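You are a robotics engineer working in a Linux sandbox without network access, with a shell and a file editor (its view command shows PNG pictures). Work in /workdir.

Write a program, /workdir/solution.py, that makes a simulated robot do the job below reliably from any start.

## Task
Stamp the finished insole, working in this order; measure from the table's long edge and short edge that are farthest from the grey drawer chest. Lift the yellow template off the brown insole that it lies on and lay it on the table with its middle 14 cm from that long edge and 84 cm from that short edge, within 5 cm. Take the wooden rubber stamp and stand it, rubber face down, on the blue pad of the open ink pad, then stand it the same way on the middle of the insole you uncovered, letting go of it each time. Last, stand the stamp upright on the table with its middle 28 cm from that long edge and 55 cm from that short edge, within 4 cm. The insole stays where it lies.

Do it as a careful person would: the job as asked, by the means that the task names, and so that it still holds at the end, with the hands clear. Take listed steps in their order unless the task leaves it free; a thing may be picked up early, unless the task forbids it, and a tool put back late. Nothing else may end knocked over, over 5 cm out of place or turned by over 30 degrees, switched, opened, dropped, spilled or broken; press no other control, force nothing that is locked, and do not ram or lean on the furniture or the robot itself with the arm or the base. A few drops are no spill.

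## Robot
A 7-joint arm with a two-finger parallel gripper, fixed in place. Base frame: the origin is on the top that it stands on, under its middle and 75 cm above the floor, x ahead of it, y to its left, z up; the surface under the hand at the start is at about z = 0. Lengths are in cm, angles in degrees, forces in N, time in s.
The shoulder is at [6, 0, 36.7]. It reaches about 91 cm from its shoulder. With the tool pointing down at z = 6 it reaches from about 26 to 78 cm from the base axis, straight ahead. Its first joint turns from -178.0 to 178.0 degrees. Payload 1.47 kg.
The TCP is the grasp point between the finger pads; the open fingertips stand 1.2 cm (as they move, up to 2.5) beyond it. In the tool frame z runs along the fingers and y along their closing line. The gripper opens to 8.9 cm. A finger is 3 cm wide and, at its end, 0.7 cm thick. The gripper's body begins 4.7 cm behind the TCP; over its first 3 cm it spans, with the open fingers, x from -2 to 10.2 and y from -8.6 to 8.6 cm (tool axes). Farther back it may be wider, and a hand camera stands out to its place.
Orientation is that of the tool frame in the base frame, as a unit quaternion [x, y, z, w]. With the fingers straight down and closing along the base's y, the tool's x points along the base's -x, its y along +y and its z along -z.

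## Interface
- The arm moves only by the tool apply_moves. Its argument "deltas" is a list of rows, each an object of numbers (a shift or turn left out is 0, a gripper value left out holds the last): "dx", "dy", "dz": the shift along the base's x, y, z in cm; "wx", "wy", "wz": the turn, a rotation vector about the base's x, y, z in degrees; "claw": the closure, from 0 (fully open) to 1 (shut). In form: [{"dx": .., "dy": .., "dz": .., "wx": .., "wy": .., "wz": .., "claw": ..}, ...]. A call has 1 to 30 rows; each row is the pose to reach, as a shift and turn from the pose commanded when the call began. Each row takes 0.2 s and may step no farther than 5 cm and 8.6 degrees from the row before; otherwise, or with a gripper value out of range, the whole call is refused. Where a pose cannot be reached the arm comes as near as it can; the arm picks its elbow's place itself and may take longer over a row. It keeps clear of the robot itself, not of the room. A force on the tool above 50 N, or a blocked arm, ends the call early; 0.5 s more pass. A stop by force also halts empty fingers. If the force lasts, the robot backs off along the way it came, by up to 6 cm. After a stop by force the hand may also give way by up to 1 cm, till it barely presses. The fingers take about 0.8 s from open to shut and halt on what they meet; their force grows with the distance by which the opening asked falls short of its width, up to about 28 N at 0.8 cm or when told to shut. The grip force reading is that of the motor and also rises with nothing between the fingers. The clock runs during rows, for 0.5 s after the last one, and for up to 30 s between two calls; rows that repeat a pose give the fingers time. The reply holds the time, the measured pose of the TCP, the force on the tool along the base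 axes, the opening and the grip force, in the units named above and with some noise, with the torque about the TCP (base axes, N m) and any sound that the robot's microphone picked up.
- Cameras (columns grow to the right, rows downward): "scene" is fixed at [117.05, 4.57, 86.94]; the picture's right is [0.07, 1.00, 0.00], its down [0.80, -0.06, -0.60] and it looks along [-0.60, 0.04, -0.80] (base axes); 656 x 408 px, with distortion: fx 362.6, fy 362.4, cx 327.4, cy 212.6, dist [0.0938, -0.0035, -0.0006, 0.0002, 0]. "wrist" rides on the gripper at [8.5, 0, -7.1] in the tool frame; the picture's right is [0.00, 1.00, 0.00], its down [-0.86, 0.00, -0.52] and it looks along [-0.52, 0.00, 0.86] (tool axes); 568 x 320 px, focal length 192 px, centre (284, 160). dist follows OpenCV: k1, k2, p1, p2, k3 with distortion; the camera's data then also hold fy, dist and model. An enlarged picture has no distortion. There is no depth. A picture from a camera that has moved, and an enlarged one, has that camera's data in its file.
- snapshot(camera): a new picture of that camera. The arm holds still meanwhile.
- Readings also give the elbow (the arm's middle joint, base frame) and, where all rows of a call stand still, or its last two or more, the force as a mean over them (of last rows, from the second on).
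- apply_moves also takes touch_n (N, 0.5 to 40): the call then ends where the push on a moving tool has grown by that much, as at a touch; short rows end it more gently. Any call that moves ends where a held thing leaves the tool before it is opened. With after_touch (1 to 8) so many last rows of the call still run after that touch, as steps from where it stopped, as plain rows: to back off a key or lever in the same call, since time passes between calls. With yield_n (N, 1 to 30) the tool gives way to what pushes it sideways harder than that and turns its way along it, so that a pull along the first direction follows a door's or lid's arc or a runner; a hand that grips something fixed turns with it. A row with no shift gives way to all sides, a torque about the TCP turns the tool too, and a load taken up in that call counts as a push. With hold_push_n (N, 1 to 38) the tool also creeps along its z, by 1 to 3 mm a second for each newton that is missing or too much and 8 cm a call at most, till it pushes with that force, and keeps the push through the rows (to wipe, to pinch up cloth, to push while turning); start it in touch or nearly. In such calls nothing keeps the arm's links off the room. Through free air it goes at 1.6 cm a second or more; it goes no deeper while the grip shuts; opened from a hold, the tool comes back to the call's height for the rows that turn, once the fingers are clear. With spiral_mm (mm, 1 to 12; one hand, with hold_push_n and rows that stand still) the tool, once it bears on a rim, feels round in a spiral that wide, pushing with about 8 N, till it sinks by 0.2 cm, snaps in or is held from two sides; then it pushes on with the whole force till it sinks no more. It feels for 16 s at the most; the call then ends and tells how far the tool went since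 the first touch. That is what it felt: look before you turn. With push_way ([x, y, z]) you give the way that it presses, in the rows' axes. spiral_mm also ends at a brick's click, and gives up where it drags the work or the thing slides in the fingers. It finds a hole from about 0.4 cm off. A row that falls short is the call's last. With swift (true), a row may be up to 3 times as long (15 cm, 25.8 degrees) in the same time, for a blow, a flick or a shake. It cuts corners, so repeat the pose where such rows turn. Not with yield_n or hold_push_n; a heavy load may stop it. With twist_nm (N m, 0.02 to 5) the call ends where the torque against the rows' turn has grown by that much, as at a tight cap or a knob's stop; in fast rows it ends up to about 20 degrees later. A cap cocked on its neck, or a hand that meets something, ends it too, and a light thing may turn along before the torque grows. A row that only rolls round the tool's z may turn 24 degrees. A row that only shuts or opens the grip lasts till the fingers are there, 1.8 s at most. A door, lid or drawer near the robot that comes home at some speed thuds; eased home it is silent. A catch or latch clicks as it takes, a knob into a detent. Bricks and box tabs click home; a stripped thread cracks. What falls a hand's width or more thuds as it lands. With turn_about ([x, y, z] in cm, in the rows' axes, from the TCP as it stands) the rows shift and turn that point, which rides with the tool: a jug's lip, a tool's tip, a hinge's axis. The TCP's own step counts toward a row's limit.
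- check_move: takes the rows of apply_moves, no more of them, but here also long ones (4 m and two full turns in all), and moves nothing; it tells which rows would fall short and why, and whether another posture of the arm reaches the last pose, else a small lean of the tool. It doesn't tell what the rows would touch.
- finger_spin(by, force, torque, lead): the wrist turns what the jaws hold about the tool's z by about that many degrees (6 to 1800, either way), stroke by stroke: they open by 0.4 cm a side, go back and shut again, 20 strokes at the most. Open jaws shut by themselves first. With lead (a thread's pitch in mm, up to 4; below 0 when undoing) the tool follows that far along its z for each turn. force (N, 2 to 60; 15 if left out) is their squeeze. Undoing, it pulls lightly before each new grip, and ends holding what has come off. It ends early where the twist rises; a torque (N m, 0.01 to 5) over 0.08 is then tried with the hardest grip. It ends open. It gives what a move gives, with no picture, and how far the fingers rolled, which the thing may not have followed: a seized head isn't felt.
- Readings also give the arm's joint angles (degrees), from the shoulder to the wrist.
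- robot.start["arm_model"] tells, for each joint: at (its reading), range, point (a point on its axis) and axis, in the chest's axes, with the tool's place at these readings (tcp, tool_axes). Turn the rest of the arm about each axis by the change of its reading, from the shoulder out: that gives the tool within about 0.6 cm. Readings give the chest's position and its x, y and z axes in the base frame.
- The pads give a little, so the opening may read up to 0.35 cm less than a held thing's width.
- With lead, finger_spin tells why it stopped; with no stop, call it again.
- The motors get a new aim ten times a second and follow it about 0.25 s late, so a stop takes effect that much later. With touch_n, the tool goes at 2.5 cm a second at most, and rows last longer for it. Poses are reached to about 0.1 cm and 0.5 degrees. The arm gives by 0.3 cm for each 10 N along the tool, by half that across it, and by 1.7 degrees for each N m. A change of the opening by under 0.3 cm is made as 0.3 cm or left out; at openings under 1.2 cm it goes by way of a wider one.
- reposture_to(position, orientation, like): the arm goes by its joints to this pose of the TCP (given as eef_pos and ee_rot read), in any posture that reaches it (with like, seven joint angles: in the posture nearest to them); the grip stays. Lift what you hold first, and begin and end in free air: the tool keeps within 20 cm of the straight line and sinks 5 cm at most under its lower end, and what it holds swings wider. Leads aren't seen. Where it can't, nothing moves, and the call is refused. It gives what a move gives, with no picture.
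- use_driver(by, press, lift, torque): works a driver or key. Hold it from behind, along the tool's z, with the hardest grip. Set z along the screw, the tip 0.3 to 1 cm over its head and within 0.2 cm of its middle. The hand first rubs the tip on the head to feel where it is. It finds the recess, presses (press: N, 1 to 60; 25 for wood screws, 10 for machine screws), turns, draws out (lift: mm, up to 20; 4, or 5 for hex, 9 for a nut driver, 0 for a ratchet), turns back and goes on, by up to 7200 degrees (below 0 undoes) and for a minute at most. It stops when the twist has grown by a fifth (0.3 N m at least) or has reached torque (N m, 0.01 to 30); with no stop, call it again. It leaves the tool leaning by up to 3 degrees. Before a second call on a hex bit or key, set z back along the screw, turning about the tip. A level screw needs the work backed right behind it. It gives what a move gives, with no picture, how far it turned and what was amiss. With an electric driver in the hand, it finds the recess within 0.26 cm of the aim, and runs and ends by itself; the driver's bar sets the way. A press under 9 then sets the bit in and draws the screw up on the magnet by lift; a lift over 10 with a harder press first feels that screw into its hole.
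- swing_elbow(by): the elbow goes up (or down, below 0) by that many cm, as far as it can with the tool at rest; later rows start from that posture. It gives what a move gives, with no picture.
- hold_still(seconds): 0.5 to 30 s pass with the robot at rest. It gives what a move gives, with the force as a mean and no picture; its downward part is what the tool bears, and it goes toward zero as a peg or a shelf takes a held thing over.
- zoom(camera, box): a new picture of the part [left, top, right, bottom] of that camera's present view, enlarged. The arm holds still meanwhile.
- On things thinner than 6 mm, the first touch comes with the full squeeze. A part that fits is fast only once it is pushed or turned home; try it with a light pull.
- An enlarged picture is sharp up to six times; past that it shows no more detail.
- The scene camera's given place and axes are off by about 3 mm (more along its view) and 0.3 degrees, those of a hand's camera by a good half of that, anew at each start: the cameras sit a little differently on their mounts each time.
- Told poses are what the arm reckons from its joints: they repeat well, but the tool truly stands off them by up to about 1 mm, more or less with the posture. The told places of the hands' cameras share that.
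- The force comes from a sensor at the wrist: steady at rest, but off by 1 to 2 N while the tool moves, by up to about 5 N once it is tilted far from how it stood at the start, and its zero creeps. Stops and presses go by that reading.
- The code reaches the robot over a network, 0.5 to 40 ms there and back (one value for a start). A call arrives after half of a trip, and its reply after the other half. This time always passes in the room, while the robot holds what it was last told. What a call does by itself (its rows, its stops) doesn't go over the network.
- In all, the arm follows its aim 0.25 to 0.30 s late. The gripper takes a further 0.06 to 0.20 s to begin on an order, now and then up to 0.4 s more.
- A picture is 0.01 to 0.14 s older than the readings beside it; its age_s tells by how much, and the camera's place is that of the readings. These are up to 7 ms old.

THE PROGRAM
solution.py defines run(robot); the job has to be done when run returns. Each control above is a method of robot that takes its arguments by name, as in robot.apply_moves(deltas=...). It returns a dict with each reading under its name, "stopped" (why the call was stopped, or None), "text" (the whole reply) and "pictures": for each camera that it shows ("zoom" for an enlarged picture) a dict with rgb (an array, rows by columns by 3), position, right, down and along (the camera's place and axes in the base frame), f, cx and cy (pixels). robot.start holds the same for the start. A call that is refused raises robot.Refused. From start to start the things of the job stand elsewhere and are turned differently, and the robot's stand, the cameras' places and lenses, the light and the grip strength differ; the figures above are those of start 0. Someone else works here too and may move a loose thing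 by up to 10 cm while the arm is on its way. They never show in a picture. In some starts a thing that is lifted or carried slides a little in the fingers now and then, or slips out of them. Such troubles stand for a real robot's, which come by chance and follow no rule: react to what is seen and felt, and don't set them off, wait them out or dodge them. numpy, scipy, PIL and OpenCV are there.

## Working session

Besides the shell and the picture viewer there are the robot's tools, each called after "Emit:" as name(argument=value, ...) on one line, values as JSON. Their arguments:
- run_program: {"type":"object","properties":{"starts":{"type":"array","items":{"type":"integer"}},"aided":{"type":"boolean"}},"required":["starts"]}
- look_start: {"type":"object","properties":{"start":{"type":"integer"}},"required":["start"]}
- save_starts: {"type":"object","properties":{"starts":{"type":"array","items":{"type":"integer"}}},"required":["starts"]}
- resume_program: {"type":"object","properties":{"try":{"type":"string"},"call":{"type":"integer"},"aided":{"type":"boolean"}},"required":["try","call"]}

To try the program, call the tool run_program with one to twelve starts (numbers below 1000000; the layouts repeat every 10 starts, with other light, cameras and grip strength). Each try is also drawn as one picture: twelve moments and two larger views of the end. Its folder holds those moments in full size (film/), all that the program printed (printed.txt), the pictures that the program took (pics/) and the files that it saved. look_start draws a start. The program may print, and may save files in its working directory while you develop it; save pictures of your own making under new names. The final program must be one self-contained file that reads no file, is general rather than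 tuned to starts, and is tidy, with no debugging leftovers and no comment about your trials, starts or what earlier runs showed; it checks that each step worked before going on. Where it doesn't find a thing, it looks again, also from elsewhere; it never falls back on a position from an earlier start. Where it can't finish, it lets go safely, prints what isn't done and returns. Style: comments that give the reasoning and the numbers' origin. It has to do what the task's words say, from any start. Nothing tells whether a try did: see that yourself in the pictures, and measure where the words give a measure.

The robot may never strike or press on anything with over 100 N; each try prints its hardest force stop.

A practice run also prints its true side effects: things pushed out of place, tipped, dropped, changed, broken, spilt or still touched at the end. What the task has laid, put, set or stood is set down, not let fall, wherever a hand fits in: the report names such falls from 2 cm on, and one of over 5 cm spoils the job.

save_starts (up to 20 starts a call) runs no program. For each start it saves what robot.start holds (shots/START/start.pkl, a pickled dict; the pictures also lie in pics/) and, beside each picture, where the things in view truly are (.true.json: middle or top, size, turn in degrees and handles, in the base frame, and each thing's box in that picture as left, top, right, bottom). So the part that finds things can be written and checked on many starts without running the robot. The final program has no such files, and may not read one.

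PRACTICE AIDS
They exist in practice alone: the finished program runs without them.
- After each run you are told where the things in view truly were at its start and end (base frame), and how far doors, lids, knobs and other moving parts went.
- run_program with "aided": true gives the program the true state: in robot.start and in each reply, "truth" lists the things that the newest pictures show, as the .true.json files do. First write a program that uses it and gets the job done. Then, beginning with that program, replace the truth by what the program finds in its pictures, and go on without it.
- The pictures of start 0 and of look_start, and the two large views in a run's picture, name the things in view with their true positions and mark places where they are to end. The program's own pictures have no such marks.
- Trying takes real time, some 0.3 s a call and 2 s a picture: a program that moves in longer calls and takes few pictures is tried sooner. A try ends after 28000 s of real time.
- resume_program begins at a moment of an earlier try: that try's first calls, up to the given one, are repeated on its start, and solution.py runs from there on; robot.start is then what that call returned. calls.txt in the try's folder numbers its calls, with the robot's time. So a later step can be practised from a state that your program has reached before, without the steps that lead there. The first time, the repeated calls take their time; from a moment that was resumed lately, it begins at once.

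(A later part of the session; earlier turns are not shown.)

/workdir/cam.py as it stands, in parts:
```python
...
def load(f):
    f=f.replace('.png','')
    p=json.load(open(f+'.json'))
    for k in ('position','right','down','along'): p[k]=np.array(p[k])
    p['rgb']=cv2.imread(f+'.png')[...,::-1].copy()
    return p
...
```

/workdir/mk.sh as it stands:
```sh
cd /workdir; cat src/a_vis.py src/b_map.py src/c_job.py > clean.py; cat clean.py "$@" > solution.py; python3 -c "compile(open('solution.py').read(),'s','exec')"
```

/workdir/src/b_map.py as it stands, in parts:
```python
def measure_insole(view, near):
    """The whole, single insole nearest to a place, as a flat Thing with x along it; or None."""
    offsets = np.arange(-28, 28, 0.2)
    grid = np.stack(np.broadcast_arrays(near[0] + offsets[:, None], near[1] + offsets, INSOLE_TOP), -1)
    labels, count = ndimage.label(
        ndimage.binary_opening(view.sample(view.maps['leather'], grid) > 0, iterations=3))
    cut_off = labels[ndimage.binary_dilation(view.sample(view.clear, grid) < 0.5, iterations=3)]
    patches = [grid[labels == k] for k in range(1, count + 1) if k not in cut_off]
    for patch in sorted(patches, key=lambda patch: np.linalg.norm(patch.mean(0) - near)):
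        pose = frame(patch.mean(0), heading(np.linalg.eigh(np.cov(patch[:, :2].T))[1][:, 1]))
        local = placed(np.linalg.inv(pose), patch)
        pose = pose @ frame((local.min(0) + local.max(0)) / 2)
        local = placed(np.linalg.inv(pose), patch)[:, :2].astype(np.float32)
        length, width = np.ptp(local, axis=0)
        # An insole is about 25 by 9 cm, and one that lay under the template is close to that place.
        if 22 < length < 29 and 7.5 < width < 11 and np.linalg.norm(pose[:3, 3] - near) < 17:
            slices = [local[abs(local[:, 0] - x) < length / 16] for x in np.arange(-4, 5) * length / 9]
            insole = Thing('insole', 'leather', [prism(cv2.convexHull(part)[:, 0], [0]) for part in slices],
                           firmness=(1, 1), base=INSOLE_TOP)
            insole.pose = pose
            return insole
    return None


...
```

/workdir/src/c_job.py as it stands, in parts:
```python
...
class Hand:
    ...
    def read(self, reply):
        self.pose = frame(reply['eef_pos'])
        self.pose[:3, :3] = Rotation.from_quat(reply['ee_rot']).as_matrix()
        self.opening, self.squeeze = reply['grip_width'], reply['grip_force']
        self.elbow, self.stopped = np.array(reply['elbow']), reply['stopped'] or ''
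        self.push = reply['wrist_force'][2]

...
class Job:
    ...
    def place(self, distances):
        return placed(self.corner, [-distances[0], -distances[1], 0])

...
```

Emit:
run_program(starts=[24,28,30,31,26], aided=true)

```text
start 24: the program ran to its end; ended at 189 s after 165 calls; force stops 0; side effects: none; picture: runs/022_start24/film.png
truly, at the start (base frame, cm): right marking template middle [42.6, 23.8, 1.0], turned -72.0 degrees; table front strip top [20.0, 21.5, 0.0], turned 180.0 degrees; rubber stamp middle [77.1, 7.7, 3.9], turned 1.0 degrees; ink pad top [45.8, -3.1, 1.4], turned -96.0 degrees; right insole middle [48.1, 19.0, 0.6], turned -90.0 degrees; table marking spot top [73.0, 10.0, 0.0], turned 180.0 degrees; pen middle [65.8, 27.6, 0.5], turned -153.0 degrees; ink pad middle [49.4, -3.4, 0.8], turned -96.0 degrees; marked left insole middle [30.4, -3.2, 5.5], turned 91.0 degrees; marked left insole middle [29.7, -3.9, 6.8], turned 87.0 degrees; marked left insole middle [29.4, -4.5, 7.4], turned 86.0 degrees; marked left insole middle [29.9, -4.5, 6.2], turned 87.0 degrees; marked left insole middle [30.9, -4.1, 4.3], turned 91.0 degrees; marked left insole middle [30.7, -4.6, 4.9], turned 90.0 degrees; marked left insole middle [32.4, -3.4, 1.8], turned 92.0 degrees; marked left insole middle [31.3, -5.0, 3.7], turned 93.0 degrees
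truly, at the end (base frame, cm): right marking template middle [31.4, 21.6, 0.5], turned -73.0 degrees; table front strip top [20.0, 21.5, 0.0], turned 180.0 degrees; rubber stamp middle [59.2, 6.4, 3.9], turned -83.0 degrees; ink pad top [45.8, -3.2, 1.4], turned -95.0 degrees; right insole middle [48.2, 19.0, 0.6], turned -90.0 degrees; table marking spot top [73.0, 10.0, 0.0], turned 180.0 degrees; wedge insole middle [72.7, -16.6, 13.6], turned 156.0 degrees; wedge insole middle [73.3, -15.8, 12.9], turned 158.0 degrees; wedge insole middle [73.9, -15.3, 12.1], turned 160.0 degrees; wedge insole middle [74.4, -14.3, 11.4], turned 163.0 degrees; wedge insole middle [75.0, -12.4, 9.9], turned 165.0 degrees; wedge insole middle [75.3, -10.9, 9.2], turned 167.0 degrees; wedge insole middle [75.1, -13.6, 10.7], turned 162.0 degrees; wedge insole middle [75.9, -10.0, 8.5], turned 167.0 degrees; wedge insole middle [75.6, -10.2, 7.8], turned 170.0 degrees; wedge insole middle [76.4, -9.4, 7.0], turned 169.0 degrees
The insole is stamped, and the template and the stamp are in their places.

start 28: the program ran to its end; ended at 277 s after 240 calls; force stops 0; side effects: none; picture: runs/022_start28/film.png
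truly, at the start (base frame, cm): right marking template middle [42.5, 23.8, 1.0], turned -72.0 degrees; table front strip top [20.0, 21.5, 0.0], turned -180.0 degrees; rubber stamp middle [77.1, 21.3, 3.9], turned 53.0 degrees; ink pad top [47.8, -7.3, 1.4], turned 9.0 degrees; right insole middle [48.1, 19.0, 0.6], turned -90.0 degrees; table marking spot top [73.0, 10.0, 0.0], turned -180.0 degrees; marked left insole middle [29.7, -3.9, 6.8], turned 87.0 degrees; marked left insole middle [29.4, -4.5, 7.4], turned 86.0 degrees; marked left insole middle [30.4, -3.2, 5.5], turned 91.0 degrees; marked left insole middle [29.9, -4.5, 6.2], turned 87.0 degrees; marked left insole middle [30.7, -4.6, 4.9], turned 90.0 degrees; marked left insole middle [30.9, -4.1, 4.3], turned 91.0 degrees; marked left insole middle [31.3, -5.0, 3.7], turned 93.0 degrees; marked left insole middle [32.4, -3.4, 1.8], turned 92.0 degrees; marked left insole middle [31.9, -5.5, 3.1], turned 93.0 degrees; marked left insole middle [31.7, -4.9, 2.5], turned 91.0 degrees
truly, at the end (base frame, cm): right marking template middle [30.8, 21.8, 0.5], turned -62.0 degrees; table front strip top [20.0, 21.5, 0.0], turned -180.0 degrees; rubber stamp middle [59.8, 6.6, 3.9], turned 81.0 degrees; ink pad top [47.9, -7.3, 1.4], turned 9.0 degrees; right insole middle [48.2, 19.0, 0.6], turned -90.0 degrees; table marking spot top [73.0, 10.0, 0.0], turned -180.0 degrees; wedge insole middle [72.8, -16.6, 13.6], turned 157.0 degrees; wedge insole middle [73.4, -15.8, 12.9], turned 158.0 degrees; wedge insole middle [74.0, -15.3, 12.1], turned 160.0 degrees; wedge insole middle [74.5, -14.3, 11.4], turned 163.0 degrees; wedge insole middle [75.0, -12.4, 9.9], turned 165.0 degrees; wedge insole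 middle [75.2, -13.6, 10.7], turned 162.0 degrees; wedge insole middle [75.3, -10.9, 9.2], turned 167.0 degrees; wedge insole middle [75.9, -10.0, 8.5], turned 167.0 degrees; wedge insole middle [75.6, -10.2, 7.8], turned 170.0 degrees; wedge insole middle [76.4, -9.4, 7.0], turned 169.0 degrees
The template slid in the fingers.
The stamp slid in the fingers.
The stamp slid in the fingers.
The stamp slid in the fingers.
The insole is stamped, and the template and the stamp are in their places.

start 30: the program ran to its end; ended at 215 s after 171 calls; force stops 0; side effects: none; picture: runs/022_start30/film.png
truly, at the start (base frame, cm): right marking template middle [42.5, 23.8, 1.0], turned -72.0 degrees; table front strip top [20.0, 21.5, 0.0], turned -180.0 degrees; rubber stamp middle [70.4, 17.8, 3.9], turned -56.0 degrees; ink pad top [56.6, -5.4, 1.4], turned 82.0 degrees; right insole middle [48.1, 19.0, 0.6], turned -90.0 degrees; table marking spot top [73.0, 10.0, 0.0], turned -180.0 degrees; marked left insole middle [29.7, -3.9, 6.8], turned 87.0 degrees; marked left insole middle [29.4, -4.5, 7.4], turned 86.0 degrees; marked left insole middle [30.4, -3.2, 5.5], turned 91.0 degrees; marked left insole middle [29.9, -4.5, 6.2], turned 87.0 degrees; marked left insole middle [30.7, -4.6, 4.9], turned 90.0 degrees; marked left insole middle [30.9, -4.1, 4.3], turned 91.0 degrees; marked left insole middle [31.3, -5.0, 3.7], turned 93.0 degrees; marked left insole middle [32.4, -3.4, 1.8], turned 92.0 degrees; marked left insole middle [31.9, -5.5, 3.1], turned 93.0 degrees; marked left insole middle [31.7, -4.9, 2.5], turned 91.0 degrees
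truly, at the end (base frame, cm): right marking template middle [30.5, 20.4, 0.5], turned -52.0 degrees; table front strip top [20.0, 21.5, 0.0], turned -180.0 degrees; rubber stamp middle [59.7, 6.4, 3.9], turned 104.0 degrees; ink pad top [56.6, -5.4, 1.4], turned 82.0 degrees; right insole middle [48.1, 19.0, 0.6], turned -90.0 degrees; table marking spot top [73.0, 10.0, 0.0], turned -180.0 degrees; wedge insole middle [72.8, -16.6, 13.6], turned 157.0 degrees; wedge insole middle [73.4, -15.8, 12.9], turned 158.0 degrees; wedge insole middle [74.0, -15.3, 12.1], turned 160.0 degrees; wedge insole middle [74.5, -14.3, 11.4], turned 163.0 degrees; wedge insole middle [75.0, -12.4, 9.9], turned 165.0 degrees; wedge insole middle [75.3, -10.9, 9.2], turned 167.0 degrees; wedge insole middle [75.2, -13.6, 10.7], turned 162.0 degrees; wedge insole middle [75.9, -10.0, 8.5], turned 167.0 degrees; wedge insole middle [75.6, -10.2, 7.8], turned 170.0 degrees; wedge insole middle [76.4, -9.4, 7.0], turned 169.0 degrees
The insole is stamped, and the template and the stamp are in their places.

start 31: the program ran to its end; ended at 202 s after 165 calls; force stops 0; side effects: none; picture: runs/022_start31/film.png
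truly, at the start (base frame, cm): right marking template middle [42.6, 23.8, 1.0], turned -72.0 degrees; table front strip top [20.0, 21.5, 0.0], turned 180.0 degrees; rubber stamp middle [69.7, 9.1, 3.9], turned -24.0 degrees; ink pad top [49.0, -0.4, 1.4], turned 180.0 degrees; right insole middle [48.1, 19.0, 0.6], turned -90.0 degrees; table marking spot top [73.0, 10.0, 0.0], turned 180.0 degrees; marked left insole middle [29.7, -3.9, 6.8], turned 87.0 degrees; marked left insole middle [30.4, -3.2, 5.5], turned 91.0 degrees; marked left insole middle [29.4, -4.5, 7.4], turned 86.0 degrees; marked left insole middle [29.9, -4.5, 6.2], turned 87.0 degrees; marked left insole middle [30.9, -4.1, 4.3], turned 91.0 degrees; marked left insole middle [30.7, -4.6, 4.9], turned 90.0 degrees; marked left insole middle [32.4, -3.4, 1.8], turned 92.0 degrees; marked left insole middle [31.3, -5.0, 3.7], turned 93.0 degrees; marked left insole middle [31.7, -4.9, 2.5], turned 91.0 degrees; pen middle [17.0, -4.0, 0.5], turned -88.0 degrees
truly, at the end (base frame, cm): right marking template middle [31.2, 21.1, 0.5], turned -55.0 degrees; table front strip top [20.0, 21.5, 0.0], turned 180.0 degrees; rubber stamp middle [59.5, 6.5, 3.9], turned -80.0 degrees; ink pad top [49.1, -0.4, 1.4], turned 180.0 degrees; right insole middle [48.0, 19.0, 0.6], turned -89.0 degrees; table marking spot top [73.0, 10.0, 0.0], turned 180.0 degrees; wedge insole middle [72.7, -16.6, 13.6], turned 156.0 degrees; wedge insole middle [73.3, -15.8, 12.9], turned 158.0 degrees; wedge insole middle [73.9, -15.3, 12.1], turned 160.0 degrees; wedge insole middle [74.4, -14.3, 11.4], turned 163.0 degrees; wedge insole middle [75.0, -12.4, 9.9], turned 165.0 degrees; wedge insole middle [75.3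, -10.9, 9.2], turned 167.0 degrees; wedge insole middle [75.1, -13.6, 10.7], turned 162.0 degrees; wedge insole middle [75.9, -10.0, 8.5], turned 167.0 degrees; wedge insole middle [75.6, -10.2, 7.8], turned 170.0 degrees; wedge insole middle [76.4, -9.4, 7.0], turned 169.0 degrees
The template slid in the fingers.
The insole is stamped, and the template and the stamp are in their places.

start 26: the program ran to its end; ended at 207 s after 169 calls; force stops 0; side effects: none; picture: runs/022_start26/film.png
truly, at the start (base frame, cm): right marking template middle [42.6, 23.8, 1.0], turned -72.0 degrees; table front strip top [20.0, 21.5, 0.0], turned 180.0 degrees; rubber stamp middle [78.2, 14.1, 3.9], turned 49.0 degrees; ink pad top [49.0, -0.4, 1.4], turned 180.0 degrees; right insole middle [48.1, 19.0, 0.6], turned -90.0 degrees; table marking spot top [73.0, 10.0, 0.0], turned 180.0 degrees; marked left insole middle [29.4, -4.5, 7.4], turned 86.0 degrees; marked left insole middle [29.7, -3.9, 6.8], turned 87.0 degrees; marked left insole middle [30.4, -3.2, 5.5], turned 91.0 degrees; marked left insole middle [29.9, -4.5, 6.2], turned 87.0 degrees; marked left insole middle [30.7, -4.6, 4.9], turned 90.0 degrees; marked left insole middle [30.9, -4.1, 4.3], turned 91.0 degrees; marked left insole middle [31.3, -5.0, 3.7], turned 93.0 degrees; marked left insole middle [31.9, -5.5, 3.1], turned 93.0 degrees; marked left insole middle [32.4, -3.4, 1.8], turned 92.0 degrees; marked left insole middle [31.7, -4.9, 2.5], turned 91.0 degrees
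truly, at the end (base frame, cm): right marking template middle [31.2, 20.4, 0.5], turned -53.0 degrees; table front strip top [20.0, 21.5, 0.0], turned 180.0 degrees; rubber stamp middle [60.2, 6.4, 3.9], turned 79.0 degrees; ink pad top [49.1, -0.4, 1.4], turned 180.0 degrees; right insole middle [48.1, 19.0, 0.6], turned -90.0 degrees; table marking spot top [73.0, 10.0, 0.0], turned 180.0 degrees; wedge insole middle [72.7, -16.6, 13.6], turned 156.0 degrees; wedge insole middle [73.3, -15.8, 12.9], turned 158.0 degrees; wedge insole middle [73.9, -15.3, 12.1], turned 160.0 degrees; wedge insole middle [74.4, -14.3, 11.4], turned 163.0 degrees; wedge insole middle [75.0, -12.4, 9.9], turned 165.0 degrees; wedge insole middle [75.3, -10.9, 9.2], turned 167.0 degrees; wedge insole middle [75.1, -13.6, 10.7], turned 162.0 degrees; wedge insole middle [75.9, -10.0, 8.5], turned 167.0 degrees; wedge insole middle [75.6, -10.2, 7.8], turned 170.0 degrees; wedge insole middle [76.4, -9.4, 7.0], turned 169.0 degrees
The insole is stamped, and the template and the stamp are in their places.
```

```bash
cd /workdir && python3 sc.py runs/022_*; python3 t_tg.py 'runs/022_*/log.txt'
```

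```text
022_start24 tpl 0.7 F1 Ey[ -4 -11] PAD(0.1 z5.3 t0) INS(0.6 z4.6 t4) END(1.0 z3.9 t0)
022_start26 tpl 0.6 F1 Ey[ -2 -16] PAD(0.4 z5.3 t0) INS(0.4 z4.6 t4) END(0.6 z3.9 t0)
022_start28 tpl 0.8 F1 Ey[-2 -8] template slid in PAD(0.5 z5.3 t0) stamp slid in the INS(0.1 z4.6 t4) stamp slid in the stamp slid in the END(0.4 z3.9 t0)
022_start30 tpl 0.8 F1 Ey[ -2 -11] PAD(0.2 z5.3 t0) INS(0.4 z4.6 t4) END(0.7 z3.9 t0)
022_start31 tpl 0.2 F2 Ey[-2 -5] template slid in PAD(0.2 z5.3 t0) INS(0.2 z4.6 t4) END(0.7 z3.9 t0)
022_start24 tips 0.34 0.93 along 1.97 dyaw +0 tilt 8 w 3.96->3.96 g 21.7 sag 0.04 0.07 0.07 0.10 0.10 
022_start26 tips 0.38 1.06 along 1.98 dyaw -0 tilt 8 w 4.05->4.05 g 24.1 sag 0.06 0.10 0.16 0.16 0.16 0.16 
022_start28 tips 0.38 1.20 along 2.03 dyaw +1 tilt 8 w 3.96->3.96 g 24.8 sag 0.07 0.07 1.08 0.13 0.10 
022_start28 tips 0.24 0.67 along 2.08 dyaw +1 tilt 5 w 3.96->3.96 g 25.4 sag 0.03 0.07 0.07 0.10 
022_start30 tips 0.29 0.92 along 1.86 dyaw -0 tilt 8 w 4.06->4.06 g 21.5 sag 0.01 0.15 0.14 0.15 0.15 0.15 
022_start31 tips 0.32 0.91 along 2.22 dyaw +2 tilt 8 w 3.90->3.9 g 20.0 sag 0.03 0.07 1.30 0.09 0.26 0.26 0.26 
```

```bash
cd /workdir && cat sc.py | head -60; python3 sc.py runs/01[0-7]_* runs/022_* 2>/dev/null | grep -o -e '^[0-9]*_start[0-9]*' -e '#[0-9]* [a-z_ ]* moved [0-9.]*' | tr '\n' ' ' | sed 's/ \([0-9]*_start\)/\n\1/g' | grep moved
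```

```text
import sys,re,numpy as np
for run in sys.argv[1:]:
    T={}; w=9; pw=9; ev=[]; maxF=0; E=[]; held=False
    for l in open(run+'/log.txt'):
        m=re.match(r'  #(\d+) (\w+) [\d.]+ \[(.*?)\].* F \[(.*?)\] w ([\d.]+) ([\d.]+)',l)
        if m:
            n=m[1]; pw=w; w=float(m[5]); pheld=held; held=float(m[6])>10 or w<5.9
            maxF=max(maxF,np.linalg.norm(eval(m[4])))
            e=re.search(r' E \[(.*?)\]',l)
            if e: E.append(eval(e[1]))
            if pheld and not held: rel=True
            if 'stopped' in l and 'push' not in l and 'left the' not in l and 'touch' not in l and 'grown' not in l and 'force on the to' not in l: ev.append('#'+n+' '+l[l.index('stopped'):][:60].strip())
        m=re.match(r'      \* (.{8}) \[(.*?)\] (\S+) (\S+)',l)
        if m:
            c=np.array(m[2].split(),float); k=m[1].strip()
            if k in T:
                d=np.linalg.norm((c-T[k][0])[:2]); dz=T[k][0][2]-c[2]
                if d>1 and (not held and not pheld or k in('pad_top','t insole')): ev.append('#%s %s moved %.1f'%(n,k,d))
                if dz>0.9 and pheld and not held: ev.append('#%s %s fell %.1f'%(n,k,dz))
                if k=='er stamp' and m[4]!='None' and float(m[4])>15 and T[k][1]<=15: ev.append('#%s stamp tilt %s'%(n,m[4]))
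            T[k]=(c,float(m[4]) if m[4]!='None' else 0)
        if l.startswith("BRING ('done', 'stamp'"):
            s=T['er stamp']; ev.append('S(pad %.1f ins %.1f goal %.1f z%.1f t%d)'%(np.linalg.norm((s[0]-T['pad_top'][0])[:2]),np.linalg.norm((s[0]-T['t insole'][0])[:2]),np.linalg.norm(s[0][:2]-[60,7]),s[0][2],s[1]))
        if l.startswith('!!') and 'is stamped' not in l: ev.append(l[7:24].strip())
        if l.startswith('INJECT'): ev.append('<<'+l[7:12]+' '+l.split()[-1]+'>>')
        if l.startswith('TAKE (False'): ev.append('#%s take failed'%n)
        if l.startswith('PLAN (\'None'): ev.append('no plan')
    s=' '.join(ev); s=re.sub(r'S\(pad (\d\.\d) ins \d\d.\d goal \S+',r'PAD(\1',s); s=re.sub(r'S\(pad \S+ ins (\d\.\d) goal \S+',r'INS(\1',s); s=re.sub(r'S\(pad \S+ ins \S+ goal (\d\.\d)',r'END(\1',s); s=re.sub(r'S\(pad \S+ ins \S+ goal (\d\.\d)',r'END(\1',s)
    print(run[5:],'tpl %.1f'%np.linalg.norm(T['template'][0][:2]-[31,21]),'F%.0f'%maxF,'Ey%s'%(np.min(E,0)[:2] if E else ''),s)
014_start21 #346 er stamp moved 9.6
015_start25 #121 pad_top moved 2.1 #123 pad_top moved 4.2 #123 t insole moved 2.8 #125 pad_top moved 4.0 #125 t insole moved 2.8 #129 pad_top moved 3.1 #129 t insole moved 1.4 #133 pad_top moved 3.7 #133 t insole moved 1.9 #137 pad_top moved 3.1 #137 t insole moved 1.9 #141 pad_top moved 2.6 #141 t insole moved 1.7
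016_start20 #79 pad_top moved 3.7 #81 pad_top moved 2.6
```

```bash
cd /workdir && python3 - <<'EOF'
s=open('src/b_map.py').read()
s=s.replace('''        # An insole is about 25 by 9 cm, and one that lay under the template is close to that place.
        if 22 < length < 29 and 7.5 < width < 11 and np.linalg.norm(pose[:3, 3] - near) < 17:''','''        # An insole is about 25 by 9 cm.  One that lay under the template has its middle within 10 cm
        # of the template's, and someone may have moved either by 10 cm more.
        if 22 < length < 29 and 7.5 < width < 11 and np.linalg.norm(pose[:3, 3] - near) < 20:''')
open('src/b_map.py','w').write(s)
EOF
sh mk.sh; awk 'length>115{print FILENAME":"FNR": "length}' src/a_vis.py src/b_map.py src/c_job.py; python3 -m pyflakes solution.py 2>&1 | head; wc -l solution.py
```

```text
src/a_vis.py:401: 117
src/c_job.py:277: 116
python3.13: No module named pyflakes
1098 solution.py
```

Emit:
run_program(starts=[34,35,36,37,38,39,40,41,42,43])

```text
start 34: the program ran to its end; ended at 202 s after 169 calls; force stops 0; side effects: none; picture: runs/023_start34/film.png
truly, at the start (base frame, cm): right marking template middle [42.6, 23.8, 1.0], turned -72.0 degrees; table front strip top [20.0, 21.5, 0.0], turned 180.0 degrees; rubber stamp middle [77.1, 7.7, 3.9], turned 1.0 degrees; ink pad top [45.8, -3.1, 1.4], turned -96.0 degrees; right insole middle [48.1, 19.0, 0.6], turned -90.0 degrees; table marking spot top [73.0, 10.0, 0.0], turned 180.0 degrees; marked left insole middle [29.4, -4.5, 7.4], turned 86.0 degrees; marked left insole middle [29.7, -3.9, 6.8], turned 87.0 degrees; marked left insole middle [29.9, -4.5, 6.2], turned 87.0 degrees; marked left insole middle [30.7, -4.6, 4.9], turned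 90.0 degrees; marked left insole middle [30.4, -3.2, 5.5], turned 91.0 degrees; marked left insole middle [30.9, -4.1, 4.3], turned 91.0 degrees; marked left insole middle [31.3, -5.0, 3.7], turned 93.0 degrees; marked left insole middle [31.9, -5.5, 3.1], turned 93.0 degrees; ink pad middle [49.4, -3.4, 0.8], turned -96.0 degrees; pen refill middle [42.8, -25.3, 0.3], turned -20.0 degrees
truly, at the end (base frame, cm): right marking template middle [30.9, 21.6, 0.5], turned -58.0 degrees; table front strip top [20.0, 21.5, 0.0], turned 180.0 degrees; rubber stamp middle [59.7, 6.5, 3.9], turned -81.0 degrees; ink pad top [45.8, -3.2, 1.4], turned -95.0 degrees; right insole middle [48.1, 19.0, 0.6], turned -90.0 degrees; table marking spot top [73.0, 10.0, 0.0], turned 180.0 degrees; wedge insole middle [72.7, -16.6, 13.6], turned 156.0 degrees; wedge insole middle [73.3, -15.8, 12.9], turned 158.0 degrees; wedge insole middle [73.9, -15.3, 12.1], turned 160.0 degrees; wedge insole middle [74.4, -14.3, 11.4], turned 163.0 degrees; wedge insole middle [75.0, -12.4, 9.9], turned 165.0 degrees; wedge insole middle [75.3, -10.9, 9.2], turned 167.0 degrees; wedge insole middle [75.1, -13.6, 10.7], turned 162.0 degrees; wedge insole middle [75.9, -10.0, 8.5], turned 167.0 degrees; wedge insole middle [75.6, -10.2, 7.8], turned 170.0 degrees; wedge insole middle [76.4, -9.4, 7.0], turned 169.0 degrees
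The insole is stamped, and the template and the stamp are in their places.

start 35: the program ran to its end; ended at 202 s after 162 calls; force stops 0; side effects: none; picture: runs/023_start35/film.png
truly, at the start (base frame, cm): right marking template middle [42.6, 23.8, 1.0], turned -72.0 degrees; table front strip top [20.0, 21.5, 0.0], turned 180.0 degrees; rubber stamp middle [74.2, 5.3, 3.9], turned -77.0 degrees; ink pad top [47.1, -0.5, 1.4], turned 173.0 degrees; right insole middle [48.1, 19.0, 0.6], turned -90.0 degrees; table marking spot top [73.0, 10.0, 0.0], turned 180.0 degrees; pen middle [65.8, 27.6, 0.5], turned -153.0 degrees; ink pad middle [46.7, -4.1, 0.8], turned 173.0 degrees; marked left insole middle [30.4, -3.2, 5.5], turned 91.0 degrees; marked left insole middle [29.7, -3.9, 6.8], turned 87.0 degrees; marked left insole middle [29.4, -4.5, 7.4], turned 86.0 degrees; marked left insole middle [29.9, -4.5, 6.2], turned 87.0 degrees; marked left insole middle [30.9, -4.1, 4.3], turned 91.0 degrees; marked left insole middle [30.7, -4.6, 4.9], turned 90.0 degrees; marked left insole middle [32.4, -3.4, 1.8], turned 92.0 degrees; marked left insole middle [31.3, -5.0, 3.7], turned 93.0 degrees
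truly, at the end (base frame, cm): right marking template middle [30.8, 20.7, 0.5], turned -53.0 degrees; table front strip top [20.0, 21.5, 0.0], turned 180.0 degrees; rubber stamp middle [59.6, 6.5, 3.9], turned -83.0 degrees; ink pad top [47.2, -0.5, 1.4], turned 173.0 degrees; right insole middle [48.1, 19.0, 0.6], turned -90.0 degrees; table marking spot top [73.0, 10.0, 0.0], turned 180.0 degrees; wedge insole middle [72.7, -16.6, 13.6], turned 156.0 degrees; wedge insole middle [73.3, -15.8, 12.9], turned 158.0 degrees; wedge insole middle [73.9, -15.3, 12.1], turned 160.0 degrees; wedge insole middle [74.4, -14.3, 11.4], turned 163.0 degrees; wedge insole middle [75.0, -12.4, 9.9], turned 165.0 degrees; wedge insole middle [75.3, -10.9, 9.2], turned 167.0 degrees; wedge insole middle [75.1, -13.6, 10.7], turned 162.0 degrees; wedge insole middle [75.9, -10.0, 8.5], turned 167.0 degrees; wedge insole middle [75.6, -10.2, 7.8], turned 170.0 degrees; wedge insole middle [76.4, -9.4, 7.0], turned 169.0 degrees
The insole is stamped, and the template and the stamp are in their places.

start 36: the program ran to its end; ended at 321 s after 266 calls; force stops 0; side effects: none; picture: runs/023_start36/film.png
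truly, at the start (base frame, cm): right marking template middle [42.6, 23.8, 1.0], turned -72.0 degrees; table front strip top [20.0, 21.5, 0.0], turned 180.0 degrees; rubber stamp middle [78.2, 14.1, 3.9], turned 49.0 degrees; ink pad top [49.0, -0.4, 1.4], turned 180.0 degrees; right insole middle [48.1, 19.0, 0.6], turned -90.0 degrees; marked left insole middle [30.4, -3.2, 5.5], turned 91.0 degrees; marked left insole middle [29.7, -3.9, 6.8], turned 87.0 degrees; marked left insole middle [29.4, -4.5, 7.4], turned 86.0 degrees
truly, at the end (base frame, cm): right marking template middle [30.4, 20.7, 0.5], turned -52.0 degrees; table front strip top [20.0, 21.5, 0.0], turned 180.0 degrees; rubber stamp middle [59.3, 6.5, 3.9], turned 98.0 degrees; ink pad top [49.1, -0.3, 1.4], turned -180.0 degrees; right insole middle [48.1, 19.0, 0.6], turned -90.0 degrees; table marking spot top [73.0, 10.0, 0.0], turned 180.0 degrees; wedge insole middle [72.7, -16.6, 13.6], turned 156.0 degrees; wedge insole middle [73.3, -15.8, 12.9], turned 158.0 degrees; wedge insole middle [73.9, -15.3, 12.1], turned 160.0 degrees; wedge insole middle [74.4, -14.3, 11.4], turned 163.0 degrees; wedge insole middle [75.0, -12.4, 9.9], turned 165.0 degrees; wedge insole middle [75.3, -10.9, 9.2], turned 167.0 degrees; wedge insole middle [75.1, -13.6, 10.7], turned 162.0 degrees; wedge insole middle [75.9, -10.0, 8.5], turned 167.0 degrees; wedge insole middle [75.6, -10.2, 7.8], turned 170.0 degrees; wedge insole middle [76.4, -9.4, 7.0], turned 169.0 degrees
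The template slid in the fingers.
The template slipped out of the fingers.
The stamp slipped out of the fingers.
The stamp slid in the fingers.
The stamp slid in the fingers.
The insole is stamped, and the template and the stamp are in their places.

start 37: the program ran to its end; ended at 258 s after 206 calls; force stops 0; side effects: none; picture: runs/023_start37/film.png
truly, at the start (base frame, cm): right marking template middle [42.5, 23.8, 1.0], turned -72.0 degrees; table front strip top [20.0, 21.5, 0.0], turned -180.0 degrees; rubber stamp middle [76.6, 14.4, 3.9], turned 91.0 degrees; ink pad top [49.0, -0.4, 1.4], turned -180.0 degrees; right insole middle [48.1, 19.0, 0.6], turned -90.0 degrees; table marking spot top [73.0, 10.0, 0.0], turned -180.0 degrees
truly, at the end (base frame, cm): right marking template middle [31.8, 21.6, 0.5], turned -67.0 degrees; table front strip top [20.0, 21.5, 0.0], turned -180.0 degrees; rubber stamp middle [59.7, 6.5, 3.9], turned -79.0 degrees; ink pad top [49.0, -0.3, 1.4], turned -180.0 degrees; right insole middle [48.0, 18.9, 0.6], turned -89.0 degrees; table marking spot top [73.0, 10.0, 0.0], turned -180.0 degrees; wedge insole middle [72.8, -16.6, 13.6], turned 157.0 degrees; wedge insole middle [73.4, -15.8, 12.9], turned 158.0 degrees; wedge insole middle [74.0, -15.3, 12.1], turned 160.0 degrees; wedge insole middle [74.5, -14.3, 11.4], turned 163.0 degrees; wedge insole middle [75.0, -12.4, 9.9], turned 165.0 degrees; wedge insole middle [75.3, -10.9, 9.2], turned 167.0 degrees; wedge insole middle [75.2, -13.6, 10.7], turned 162.0 degrees; wedge insole middle [75.9, -10.0, 8.5], turned 167.0 degrees; wedge insole middle [75.6, -10.2, 7.8], turned 170.0 degrees; wedge insole middle [76.4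, -9.4, 7.0], turned 169.0 degrees
The template slid in the fingers.
The stamp slid in the fingers.
The insole is stamped, and the template and the stamp are in their places.

start 38: the program ran to its end; ended at 221 s after 182 calls; force stops 0; side effects: none; picture: runs/023_start38/film.png
truly, at the start (base frame, cm): right marking template middle [42.6, 23.8, 1.0], turned -72.0 degrees; table front strip top [20.0, 21.5, 0.0], turned 180.0 degrees; rubber stamp middle [77.1, 21.3, 3.9], turned 53.0 degrees; ink pad top [47.8, -7.3, 1.4], turned 9.0 degrees; right insole middle [48.1, 19.0, 0.6], turned -90.0 degrees; table marking spot top [73.0, 10.0, 0.0], turned 180.0 degrees; marked left insole middle [29.4, -4.5, 7.4], turned 86.0 degrees; marked left insole middle [29.7, -3.9, 6.8], turned 87.0 degrees; ink pad middle [47.2, -3.7, 0.8], turned 9.0 degrees; marked left insole middle [29.9, -4.5, 6.2], turned 87.0 degrees; marked left insole middle [30.4, -3.2, 5.5], turned 91.0 degrees; marked left insole middle [30.7, -4.6, 4.9], turned 90.0 degrees; marked left insole middle [30.9, -4.1, 4.3], turned 91.0 degrees; marked left insole middle [31.3, -5.0, 3.7], turned 93.0 degrees; marked left insole middle [31.9, -5.5, 3.1], turned 93.0 degrees; marked left insole middle [31.7, -4.9, 2.5], turned 91.0 degrees
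truly, at the end (base frame, cm): right marking template middle [31.1, 21.0, 0.5], turned -60.0 degrees; table front strip top [20.0, 21.5, 0.0], turned 180.0 degrees; rubber stamp middle [60.1, 6.9, 3.9], turned 93.0 degrees; ink pad top [47.8, -7.3, 1.4], turned 9.0 degrees; right insole middle [48.1, 19.0, 0.6], turned -90.0 degrees; table marking spot top [73.0, 10.0, 0.0], turned 180.0 degrees; wedge insole middle [72.7, -16.6, 13.6], turned 156.0 degrees; wedge insole middle [73.3, -15.8, 12.9], turned 158.0 degrees; wedge insole middle [73.9, -15.3, 12.1], turned 160.0 degrees; wedge insole middle [74.4, -14.3, 11.4], turned 163.0 degrees; wedge insole middle [75.0, -12.4, 9.9], turned 165.0 degrees; wedge insole middle [75.3, -10.9, 9.2], turned 167.0 degrees; wedge insole middle [75.1, -13.6, 10.7], turned 162.0 degrees; wedge insole middle [75.9, -10.0, 8.5], turned 167.0 degrees; wedge insole middle [75.6, -10.2, 7.8], turned 170.0 degrees; wedge insole middle [76.4, -9.4, 7.0], turned 169.0 degrees
The template slid in the fingers.
The stamp slid in the fingers.
The insole is stamped, and the template and the stamp are in their places.

start 39: the program ran to its end; ended at 205 s after 166 calls; force stops 0; side effects: none; picture: runs/023_start39/film.png
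truly, at the start (base frame, cm): right marking template middle [42.6, 23.8, 1.0], turned -72.0 degrees; table front strip top [20.0, 21.5, 0.0], turned 180.0 degrees; rubber stamp middle [75.4, 17.0, 3.9], turned -51.0 degrees; ink pad top [49.0, -0.4, 1.4], turned 180.0 degrees; right insole middle [48.1, 19.0, 0.6], turned -90.0 degrees; table marking spot top [73.0, 10.0, 0.0], turned 180.0 degrees
truly, at the end (base frame, cm): right marking template middle [30.8, 21.8, 0.5], turned -62.0 degrees; table front strip top [20.0, 21.5, 0.0], turned 180.0 degrees; rubber stamp middle [59.6, 6.6, 3.9], turned 99.0 degrees; ink pad top [49.1, -0.4, 1.4], turned 180.0 degrees; right insole middle [48.1, 19.0, 0.6], turned -90.0 degrees; table marking spot top [73.0, 10.0, 0.0], turned 180.0 degrees; wedge insole middle [72.7, -16.6, 13.6], turned 156.0 degrees; wedge insole middle [73.3, -15.8, 12.9], turned 158.0 degrees; wedge insole middle [73.9, -15.3, 12.1], turned 160.0 degrees; wedge insole middle [74.4, -14.3, 11.4], turned 163.0 degrees; wedge insole middle [75.0, -12.4, 9.9], turned 165.0 degrees; wedge insole middle [75.3, -10.9, 9.2], turned 167.0 degrees; wedge insole middle [75.1, -13.6, 10.7], turned 162.0 degrees; wedge insole middle [75.9, -10.0, 8.5], turned 167.0 degrees; wedge insole middle [75.6, -10.2, 7.8], turned 170.0 degrees; wedge insole middle [76.4, -9.4, 7.0], turned 169.0 degrees
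The insole is stamped, and the template and the stamp are in their places.

start 40: the program ran to its end; ended at 209 s after 169 calls; force stops 0; side effects: none; picture: runs/023_start40/film.png
truly, at the start (base frame, cm): right marking template middle [42.6, 23.8, 1.0], turned -72.0 degrees; table front strip top [20.0, 21.5, 0.0], turned 180.0 degrees; rubber stamp middle [70.4, 17.8, 3.9], turned -56.0 degrees; ink pad top [56.6, -5.4, 1.4], turned 82.0 degrees; right insole middle [48.1, 19.0, 0.6], turned -90.0 degrees; table marking spot top [73.0, 10.0, 0.0], turned 180.0 degrees; marked left insole middle [30.4, -3.2, 5.5], turned 91.0 degrees; marked left insole middle [29.7, -3.9, 6.8], turned 87.0 degrees; pen middle [65.8, 27.6, 0.5], turned -153.0 degrees; marked left insole middle [29.4, -4.5, 7.4], turned 86.0 degrees; marked left insole middle [29.9, -4.5, 6.2], turned 87.0 degrees; marked left insole middle [30.9, -4.1, 4.3], turned 91.0 degrees; marked left insole middle [30.7, -4.6, 4.9], turned 90.0 degrees; marked left insole middle [32.4, -3.4, 1.8], turned 92.0 degrees; marked left insole middle [31.3, -5.0, 3.7], turned 93.0 degrees; marked left insole middle [31.7, -4.9, 2.5], turned 91.0 degrees
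truly, at the end (base frame, cm): right marking template middle [30.8, 20.8, 0.5], turned -52.0 degrees; table front strip top [20.0, 21.5, 0.0], turned 180.0 degrees; rubber stamp middle [59.6, 6.6, 3.9], turned 100.0 degrees; ink pad top [56.6, -5.4, 1.4], turned 82.0 degrees; right insole middle [48.1, 19.0, 0.6], turned -90.0 degrees; table marking spot top [73.0, 10.0, 0.0], turned 180.0 degrees; wedge insole middle [72.7, -16.6, 13.6], turned 156.0 degrees; wedge insole middle [73.3, -15.8, 12.9], turned 158.0 degrees; wedge insole middle [73.9, -15.3, 12.1], turned 160.0 degrees; wedge insole middle [74.4, -14.3, 11.4], turned 163.0 degrees; wedge insole middle [75.0, -12.4, 9.9], turned 165.0 degrees; wedge insole middle [75.3, -10.9, 9.2], turned 167.0 degrees; wedge insole middle [75.1, -13.6, 10.7], turned 162.0 degrees; wedge insole middle [75.9, -10.0, 8.5], turned 167.0 degrees; wedge insole middle [75.6, -10.2, 7.8], turned 170.0 degrees; wedge insole middle [76.4, -9.4, 7.0], turned 169.0 degrees
The insole is stamped, and the template and the stamp are in their places.

start 41: the program ran to its end; ended at 189 s after 158 calls; force stops 0; side effects: none; picture: runs/023_start41/film.png
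truly, at the start (base frame, cm): right marking template middle [42.6, 23.8, 1.0], turned -72.0 degrees; table front strip top [20.0, 21.5, 0.0], turned 180.0 degrees; rubber stamp middle [69.7, 9.1, 3.9], turned -24.0 degrees; ink pad top [49.0, -0.4, 1.4], turned 180.0 degrees; right insole middle [48.1, 19.0, 0.6], turned -90.0 degrees; table marking spot top [73.0, 10.0, 0.0], turned 180.0 degrees; pen middle [65.8, 27.6, 0.5], turned -153.0 degrees; ink pad middle [49.0, -4.0, 0.8], turned 180.0 degrees; marked left insole middle [30.4, -3.2, 5.5], turned 91.0 degrees; marked left insole middle [29.7, -3.9, 6.8], turned 87.0 degrees; marked left insole middle [29.4, -4.5, 7.4], turned 86.0 degrees; marked left insole middle [29.9, -4.5, 6.2], turned 87.0 degrees; marked left insole middle [30.9, -4.1, 4.3], turned 91.0 degrees; marked left insole middle [30.7, -4.6, 4.9], turned 90.0 degrees; marked left insole middle [32.4, -3.4, 1.8], turned 92.0 degrees; marked left insole middle [31.3, -5.0, 3.7], turned 93.0 degrees
truly, at the end (base frame, cm): right marking template middle [30.8, 21.6, 0.5], turned -57.0 degrees; table front strip top [20.0, 21.5, 0.0], turned 180.0 degrees; rubber stamp middle [59.6, 6.8, 3.9], turned -101.0 degrees; ink pad top [49.1, -0.4, 1.4], turned 180.0 degrees; right insole middle [48.1, 19.0, 0.6], turned -90.0 degrees; table marking spot top [73.0, 10.0, 0.0], turned 180.0 degrees; wedge insole middle [72.7, -16.6, 13.6], turned 156.0 degrees; wedge insole middle [73.3, -15.8, 12.9], turned 158.0 degrees; wedge insole middle [73.9, -15.3, 12.1], turned 160.0 degrees; wedge insole middle [74.4, -14.3, 11.4], turned 163.0 degrees; wedge insole middle [75.0, -12.4, 9.9], turned 165.0 degrees; wedge insole middle [75.3, -10.9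, 9.2], turned 167.0 degrees; wedge insole middle [75.1, -13.6, 10.7], turned 162.0 degrees; wedge insole middle [75.9, -10.0, 8.5], turned 167.0 degrees; wedge insole middle [75.6, -10.2, 7.8], turned 170.0 degrees; wedge insole middle [76.4, -9.4, 7.0], turned 169.0 degrees
The insole is stamped, and the template and the stamp are in their places.

start 42: the program ran to its end; ended at 195 s after 163 calls; force stops 0; side effects: none; picture: runs/023_start42/film.png
truly, at the start (base frame, cm): right marking template middle [42.6, 23.8, 1.0], turned -72.0 degrees; table front strip top [20.0, 21.5, 0.0], turned 180.0 degrees; rubber stamp middle [73.6, 8.9, 3.9], turned 12.0 degrees; ink pad top [49.0, -0.4, 1.4], turned 180.0 degrees; right insole middle [48.1, 19.0, 0.6], turned -90.0 degrees; table marking spot top [73.0, 10.0, 0.0], turned 180.0 degrees; marked left insole middle [29.4, -4.5, 7.4], turned 86.0 degrees; marked left insole middle [29.7, -3.9, 6.8], turned 87.0 degrees; marked left insole middle [30.4, -3.2, 5.5], turned 91.0 degrees; marked left insole middle [29.9, -4.5, 6.2], turned 87.0 degrees; marked left insole middle [30.7, -4.6, 4.9], turned 90.0 degrees; ink pad middle [49.0, -4.0, 0.8], turned 180.0 degrees; marked left insole middle [30.9, -4.1, 4.3], turned 91.0 degrees; marked left insole middle [31.3, -5.0, 3.7], turned 93.0 degrees; marked left insole middle [32.4, -3.4, 1.8], turned 92.0 degrees; marked left insole middle [31.9, -5.5, 3.1], turned 93.0 degrees
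truly, at the end (base frame, cm): right marking template middle [31.8, 21.7, 0.5], turned -73.0 degrees; table front strip top [20.0, 21.5, 0.0], turned 180.0 degrees; rubber stamp middle [59.7, 6.6, 3.9], turned -80.0 degrees; ink pad top [49.1, -0.3, 1.4], turned 180.0 degrees; right insole middle [48.1, 19.0, 0.6], turned -90.0 degrees; table marking spot top [73.0, 10.0, 0.0], turned 180.0 degrees; wedge insole middle [72.7, -16.6, 13.6], turned 156.0 degrees; wedge insole middle [73.3, -15.8, 12.9], turned 158.0 degrees; wedge insole middle [73.9, -15.3, 12.1], turned 160.0 degrees; wedge insole middle [74.4, -14.3, 11.4], turned 163.0 degrees; wedge insole middle [75.0, -12.4, 9.9], turned 165.0 degrees; wedge insole middle [75.3, -10.9, 9.2], turned 167.0 degrees; wedge insole middle [75.1, -13.6, 10.7], turned 162.0 degrees; wedge insole middle [75.9, -10.0, 8.5], turned 167.0 degrees; wedge insole middle [75.6, -10.2, 7.8], turned 170.0 degrees; wedge insole middle [76.4, -9.4, 7.0], turned 169.0 degrees
The insole is stamped, and the template and the stamp are in their places.

start 43: the program ran to its end; ended at 275 s after 231 calls; force stops 0; side effects: none; picture: runs/023_start43/film.png
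truly, at the start (base frame, cm): right marking template middle [42.6, 23.8, 1.0], turned -72.0 degrees; table front strip top [20.0, 21.5, 0.0], turned 180.0 degrees; rubber stamp middle [79.7, 19.1, 3.9], turned 31.0 degrees; ink pad top [49.0, -0.4, 1.4], turned 180.0 degrees; right insole middle [48.1, 19.0, 0.6], turned -90.0 degrees; table marking spot top [73.0, 10.0, 0.0], turned 180.0 degrees; marked left insole middle [29.7, -3.9, 6.8], turned 87.0 degrees; marked left insole middle [29.4, -4.5, 7.4], turned 86.0 degrees; marked left insole middle [30.4, -3.2, 5.5], turned 91.0 degrees; marked left insole middle [29.9, -4.5, 6.2], turned 87.0 degrees; marked left insole middle [30.9, -4.1, 4.3], turned 91.0 degrees; marked left insole middle [30.7, -4.6, 4.9], turned 90.0 degrees; marked left insole middle [31.3, -5.0, 3.7], turned 93.0 degrees; marked left insole middle [32.4, -3.4, 1.8], turned 92.0 degrees; marked left insole middle [31.7, -4.9, 2.5], turned 91.0 degrees; marked left insole middle [31.9, -5.5, 3.1], turned 93.0 degrees
truly, at the end (base frame, cm): right marking template middle [30.8, 21.7, 0.5], turned -62.0 degrees; table front strip top [20.0, 21.5, 0.0], turned 180.0 degrees; rubber stamp middle [59.7, 6.7, 3.9], turned -98.0 degrees; ink pad top [49.0, -0.4, 1.4], turned 180.0 degrees; right insole middle [48.1, 19.0, 0.6], turned -90.0 degrees; table marking spot top [73.0, 10.0, 0.0], turned 180.0 degrees; wedge insole middle [72.7, -16.6, 13.6], turned 156.0 degrees; wedge insole middle [73.3, -15.8, 12.9], turned 158.0 degrees; wedge insole middle [73.9, -15.3, 12.1], turned 160.0 degrees; wedge insole middle [74.4, -14.3, 11.4], turned 163.0 degrees; wedge insole middle [75.0, -12.4, 9.9], turned 165.0 degrees; wedge insole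 middle [75.1, -13.6, 10.7], turned 162.0 degrees; wedge insole middle [75.3, -10.9, 9.2], turned 167.0 degrees; wedge insole middle [75.9, -10.0, 8.5], turned 167.0 degrees; wedge insole middle [75.6, -10.2, 7.8], turned 170.0 degrees; wedge insole middle [76.4, -9.4, 7.0], turned 169.0 degrees
The template slid in the fingers.
The stamp slid in the fingers.
The stamp slid in the fingers.
The insole is stamped, and the template and the stamp are in their places.
```

```bash
cd /workdir && ls runs/023_start36 runs/023_start36/pics | head -24 | tr '\n' ' '; sed -n '60,66p' runs/023_start36/calls.txt | cut -c1-200; cat runs/023_start36/pics/$(ls runs/023_start36/pics | grep json | sed -n 5p) | head -c 600
```

```text
runs/023_start36: calls.txt film film.png pics printed.txt solution.py  runs/023_start36/pics: 000_scene.json 000_scene.png 000_wrist.json 000_wrist.png 006_wrist.json 006_wrist.png 010_wrist.json 010_wrist.png 015_wrist.json 015_wrist.png 018_wrist.json 018_wrist.png 021_wrist.json 021_wrist.png 023_wrist.json 60 82.5 s apply_moves
61 84.6 s apply_moves
62 84.6 s snapshot
63 86.8 s apply_moves
64 86.8 s snapshot
65 90.0 s apply_moves
66 91.9 s apply_moves
{"position": [70.86, 27.44, 32.56], "right": [0.9958, -0.0914, 0.0002], "down": [-0.069, -0.7496, 0.6584], "along": [-0.06, -0.6556, -0.7527], "f": 191.5, "cx": 284.0, "cy": 160.0, "age_s": 0.045}
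```

View /workdir/runs/023_start36/film.png

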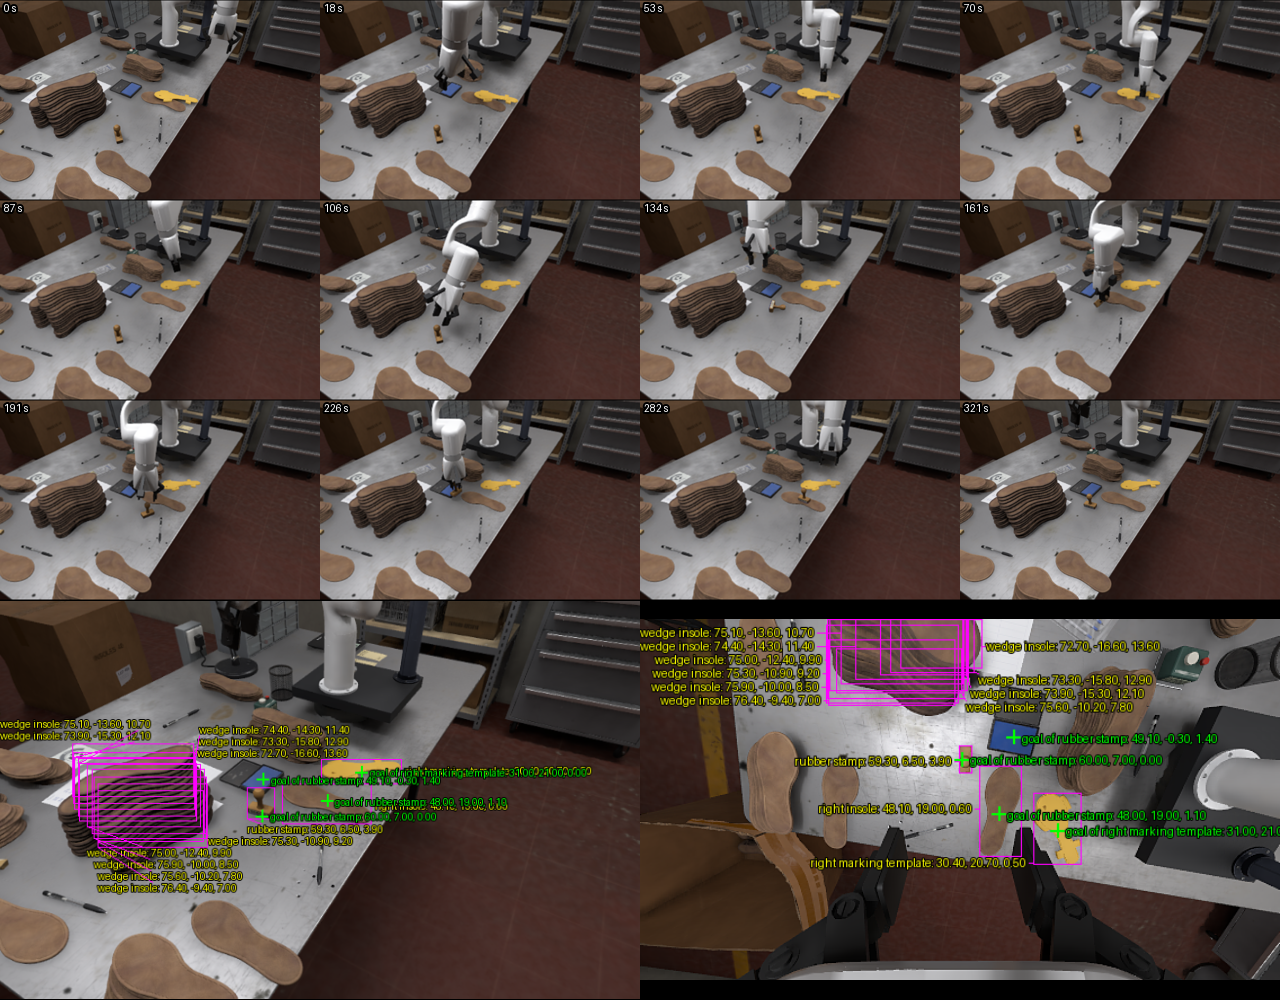

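```bash
cd /workdir && cat > vf.py <<'EOF'
"""crop, for unaided runs, the high pictures in which the released stamp stands on pad / insole; cross = true target"""
import sys,glob,json,numpy as np,cv2
PAD={0:(56.6,-5.4),4:(45.8,-3.1),5:(47.1,-0.5),8:(47.8,-7.3)}
def proj(c,p):
    d=np.array(p)-c['position']; z=d@c['along']; return np.array([d@c['right']/z*c['f']+c['cx'],d@c['down']/z*c['f']+c['cy']]),z
tiles=[]
for run in sys.argv[1:]:
    s=int(run.split('start')[1]); col=[]
    for name,xy,z0 in(('pad',PAD.get(s%10,(49,-0.4)),1.4),('insole',(48.1,19),0.8)):
        best=None
        for f in sorted(glob.glob(run+'/pics/*_wrist.json')):
            c=json.load(open(f))
            if c['position'][2]<24: continue
            im=cv2.imread(f[:-4]+'png').astype(float)+2; b,g,r=im.transpose(2,0,1); wood=((g-b)/r>0.2)&((g-b)/r-(r-g)/r<0.17)&((r-g)/r>0.1)&((g-b)/r>0.9*(r-g)/r)
            sc=0
            for dz in np.arange(2,7.5,0.5):
                (u,v),z=proj(c,[*xy,z0+dz])
                if z>0 and 20<u<548 and 20<v<300: sc+=wood[int(v)-2:int(v)+3,int(u)-2:int(u)+3].mean()
            sc+=0.002*np.linalg.norm(np.array(c['position'][:2])-xy)
            if best is None or sc>best[0]: best=(sc,f,c)
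        _,f,c=best; im=cv2.imread(f[:-4]+'png'); (u,v),z=proj(c,[*xy,z0]); k=300/(2*(7 if name=='pad' else 13)*c['f']/z)
        t=cv2.warpAffine(im,np.array([[k,0,150-k*u],[0,k,150-k*v]]),(300,300),flags=cv2.INTER_CUBIC)
        cv2.drawMarker(t,(150,150),(0,255,0),cv2.MARKER_CROSS,14,1); cv2.putText(t,f'{s} {name} #{f[-14:-11]}',(4,16),0,0.5,(0,255,255),1); col.append(t)
    tiles.append(np.vstack(col))
while len(tiles)%5: tiles.append(tiles[0]*0)
cv2.imwrite('view/vf.png',np.vstack([np.hstack(tiles[i:i+5]) for i in range(0,len(tiles),5)]))
EOF
python3 vf.py runs/023_*; cp solution.py final_023.py
```

```text
(no output)
```

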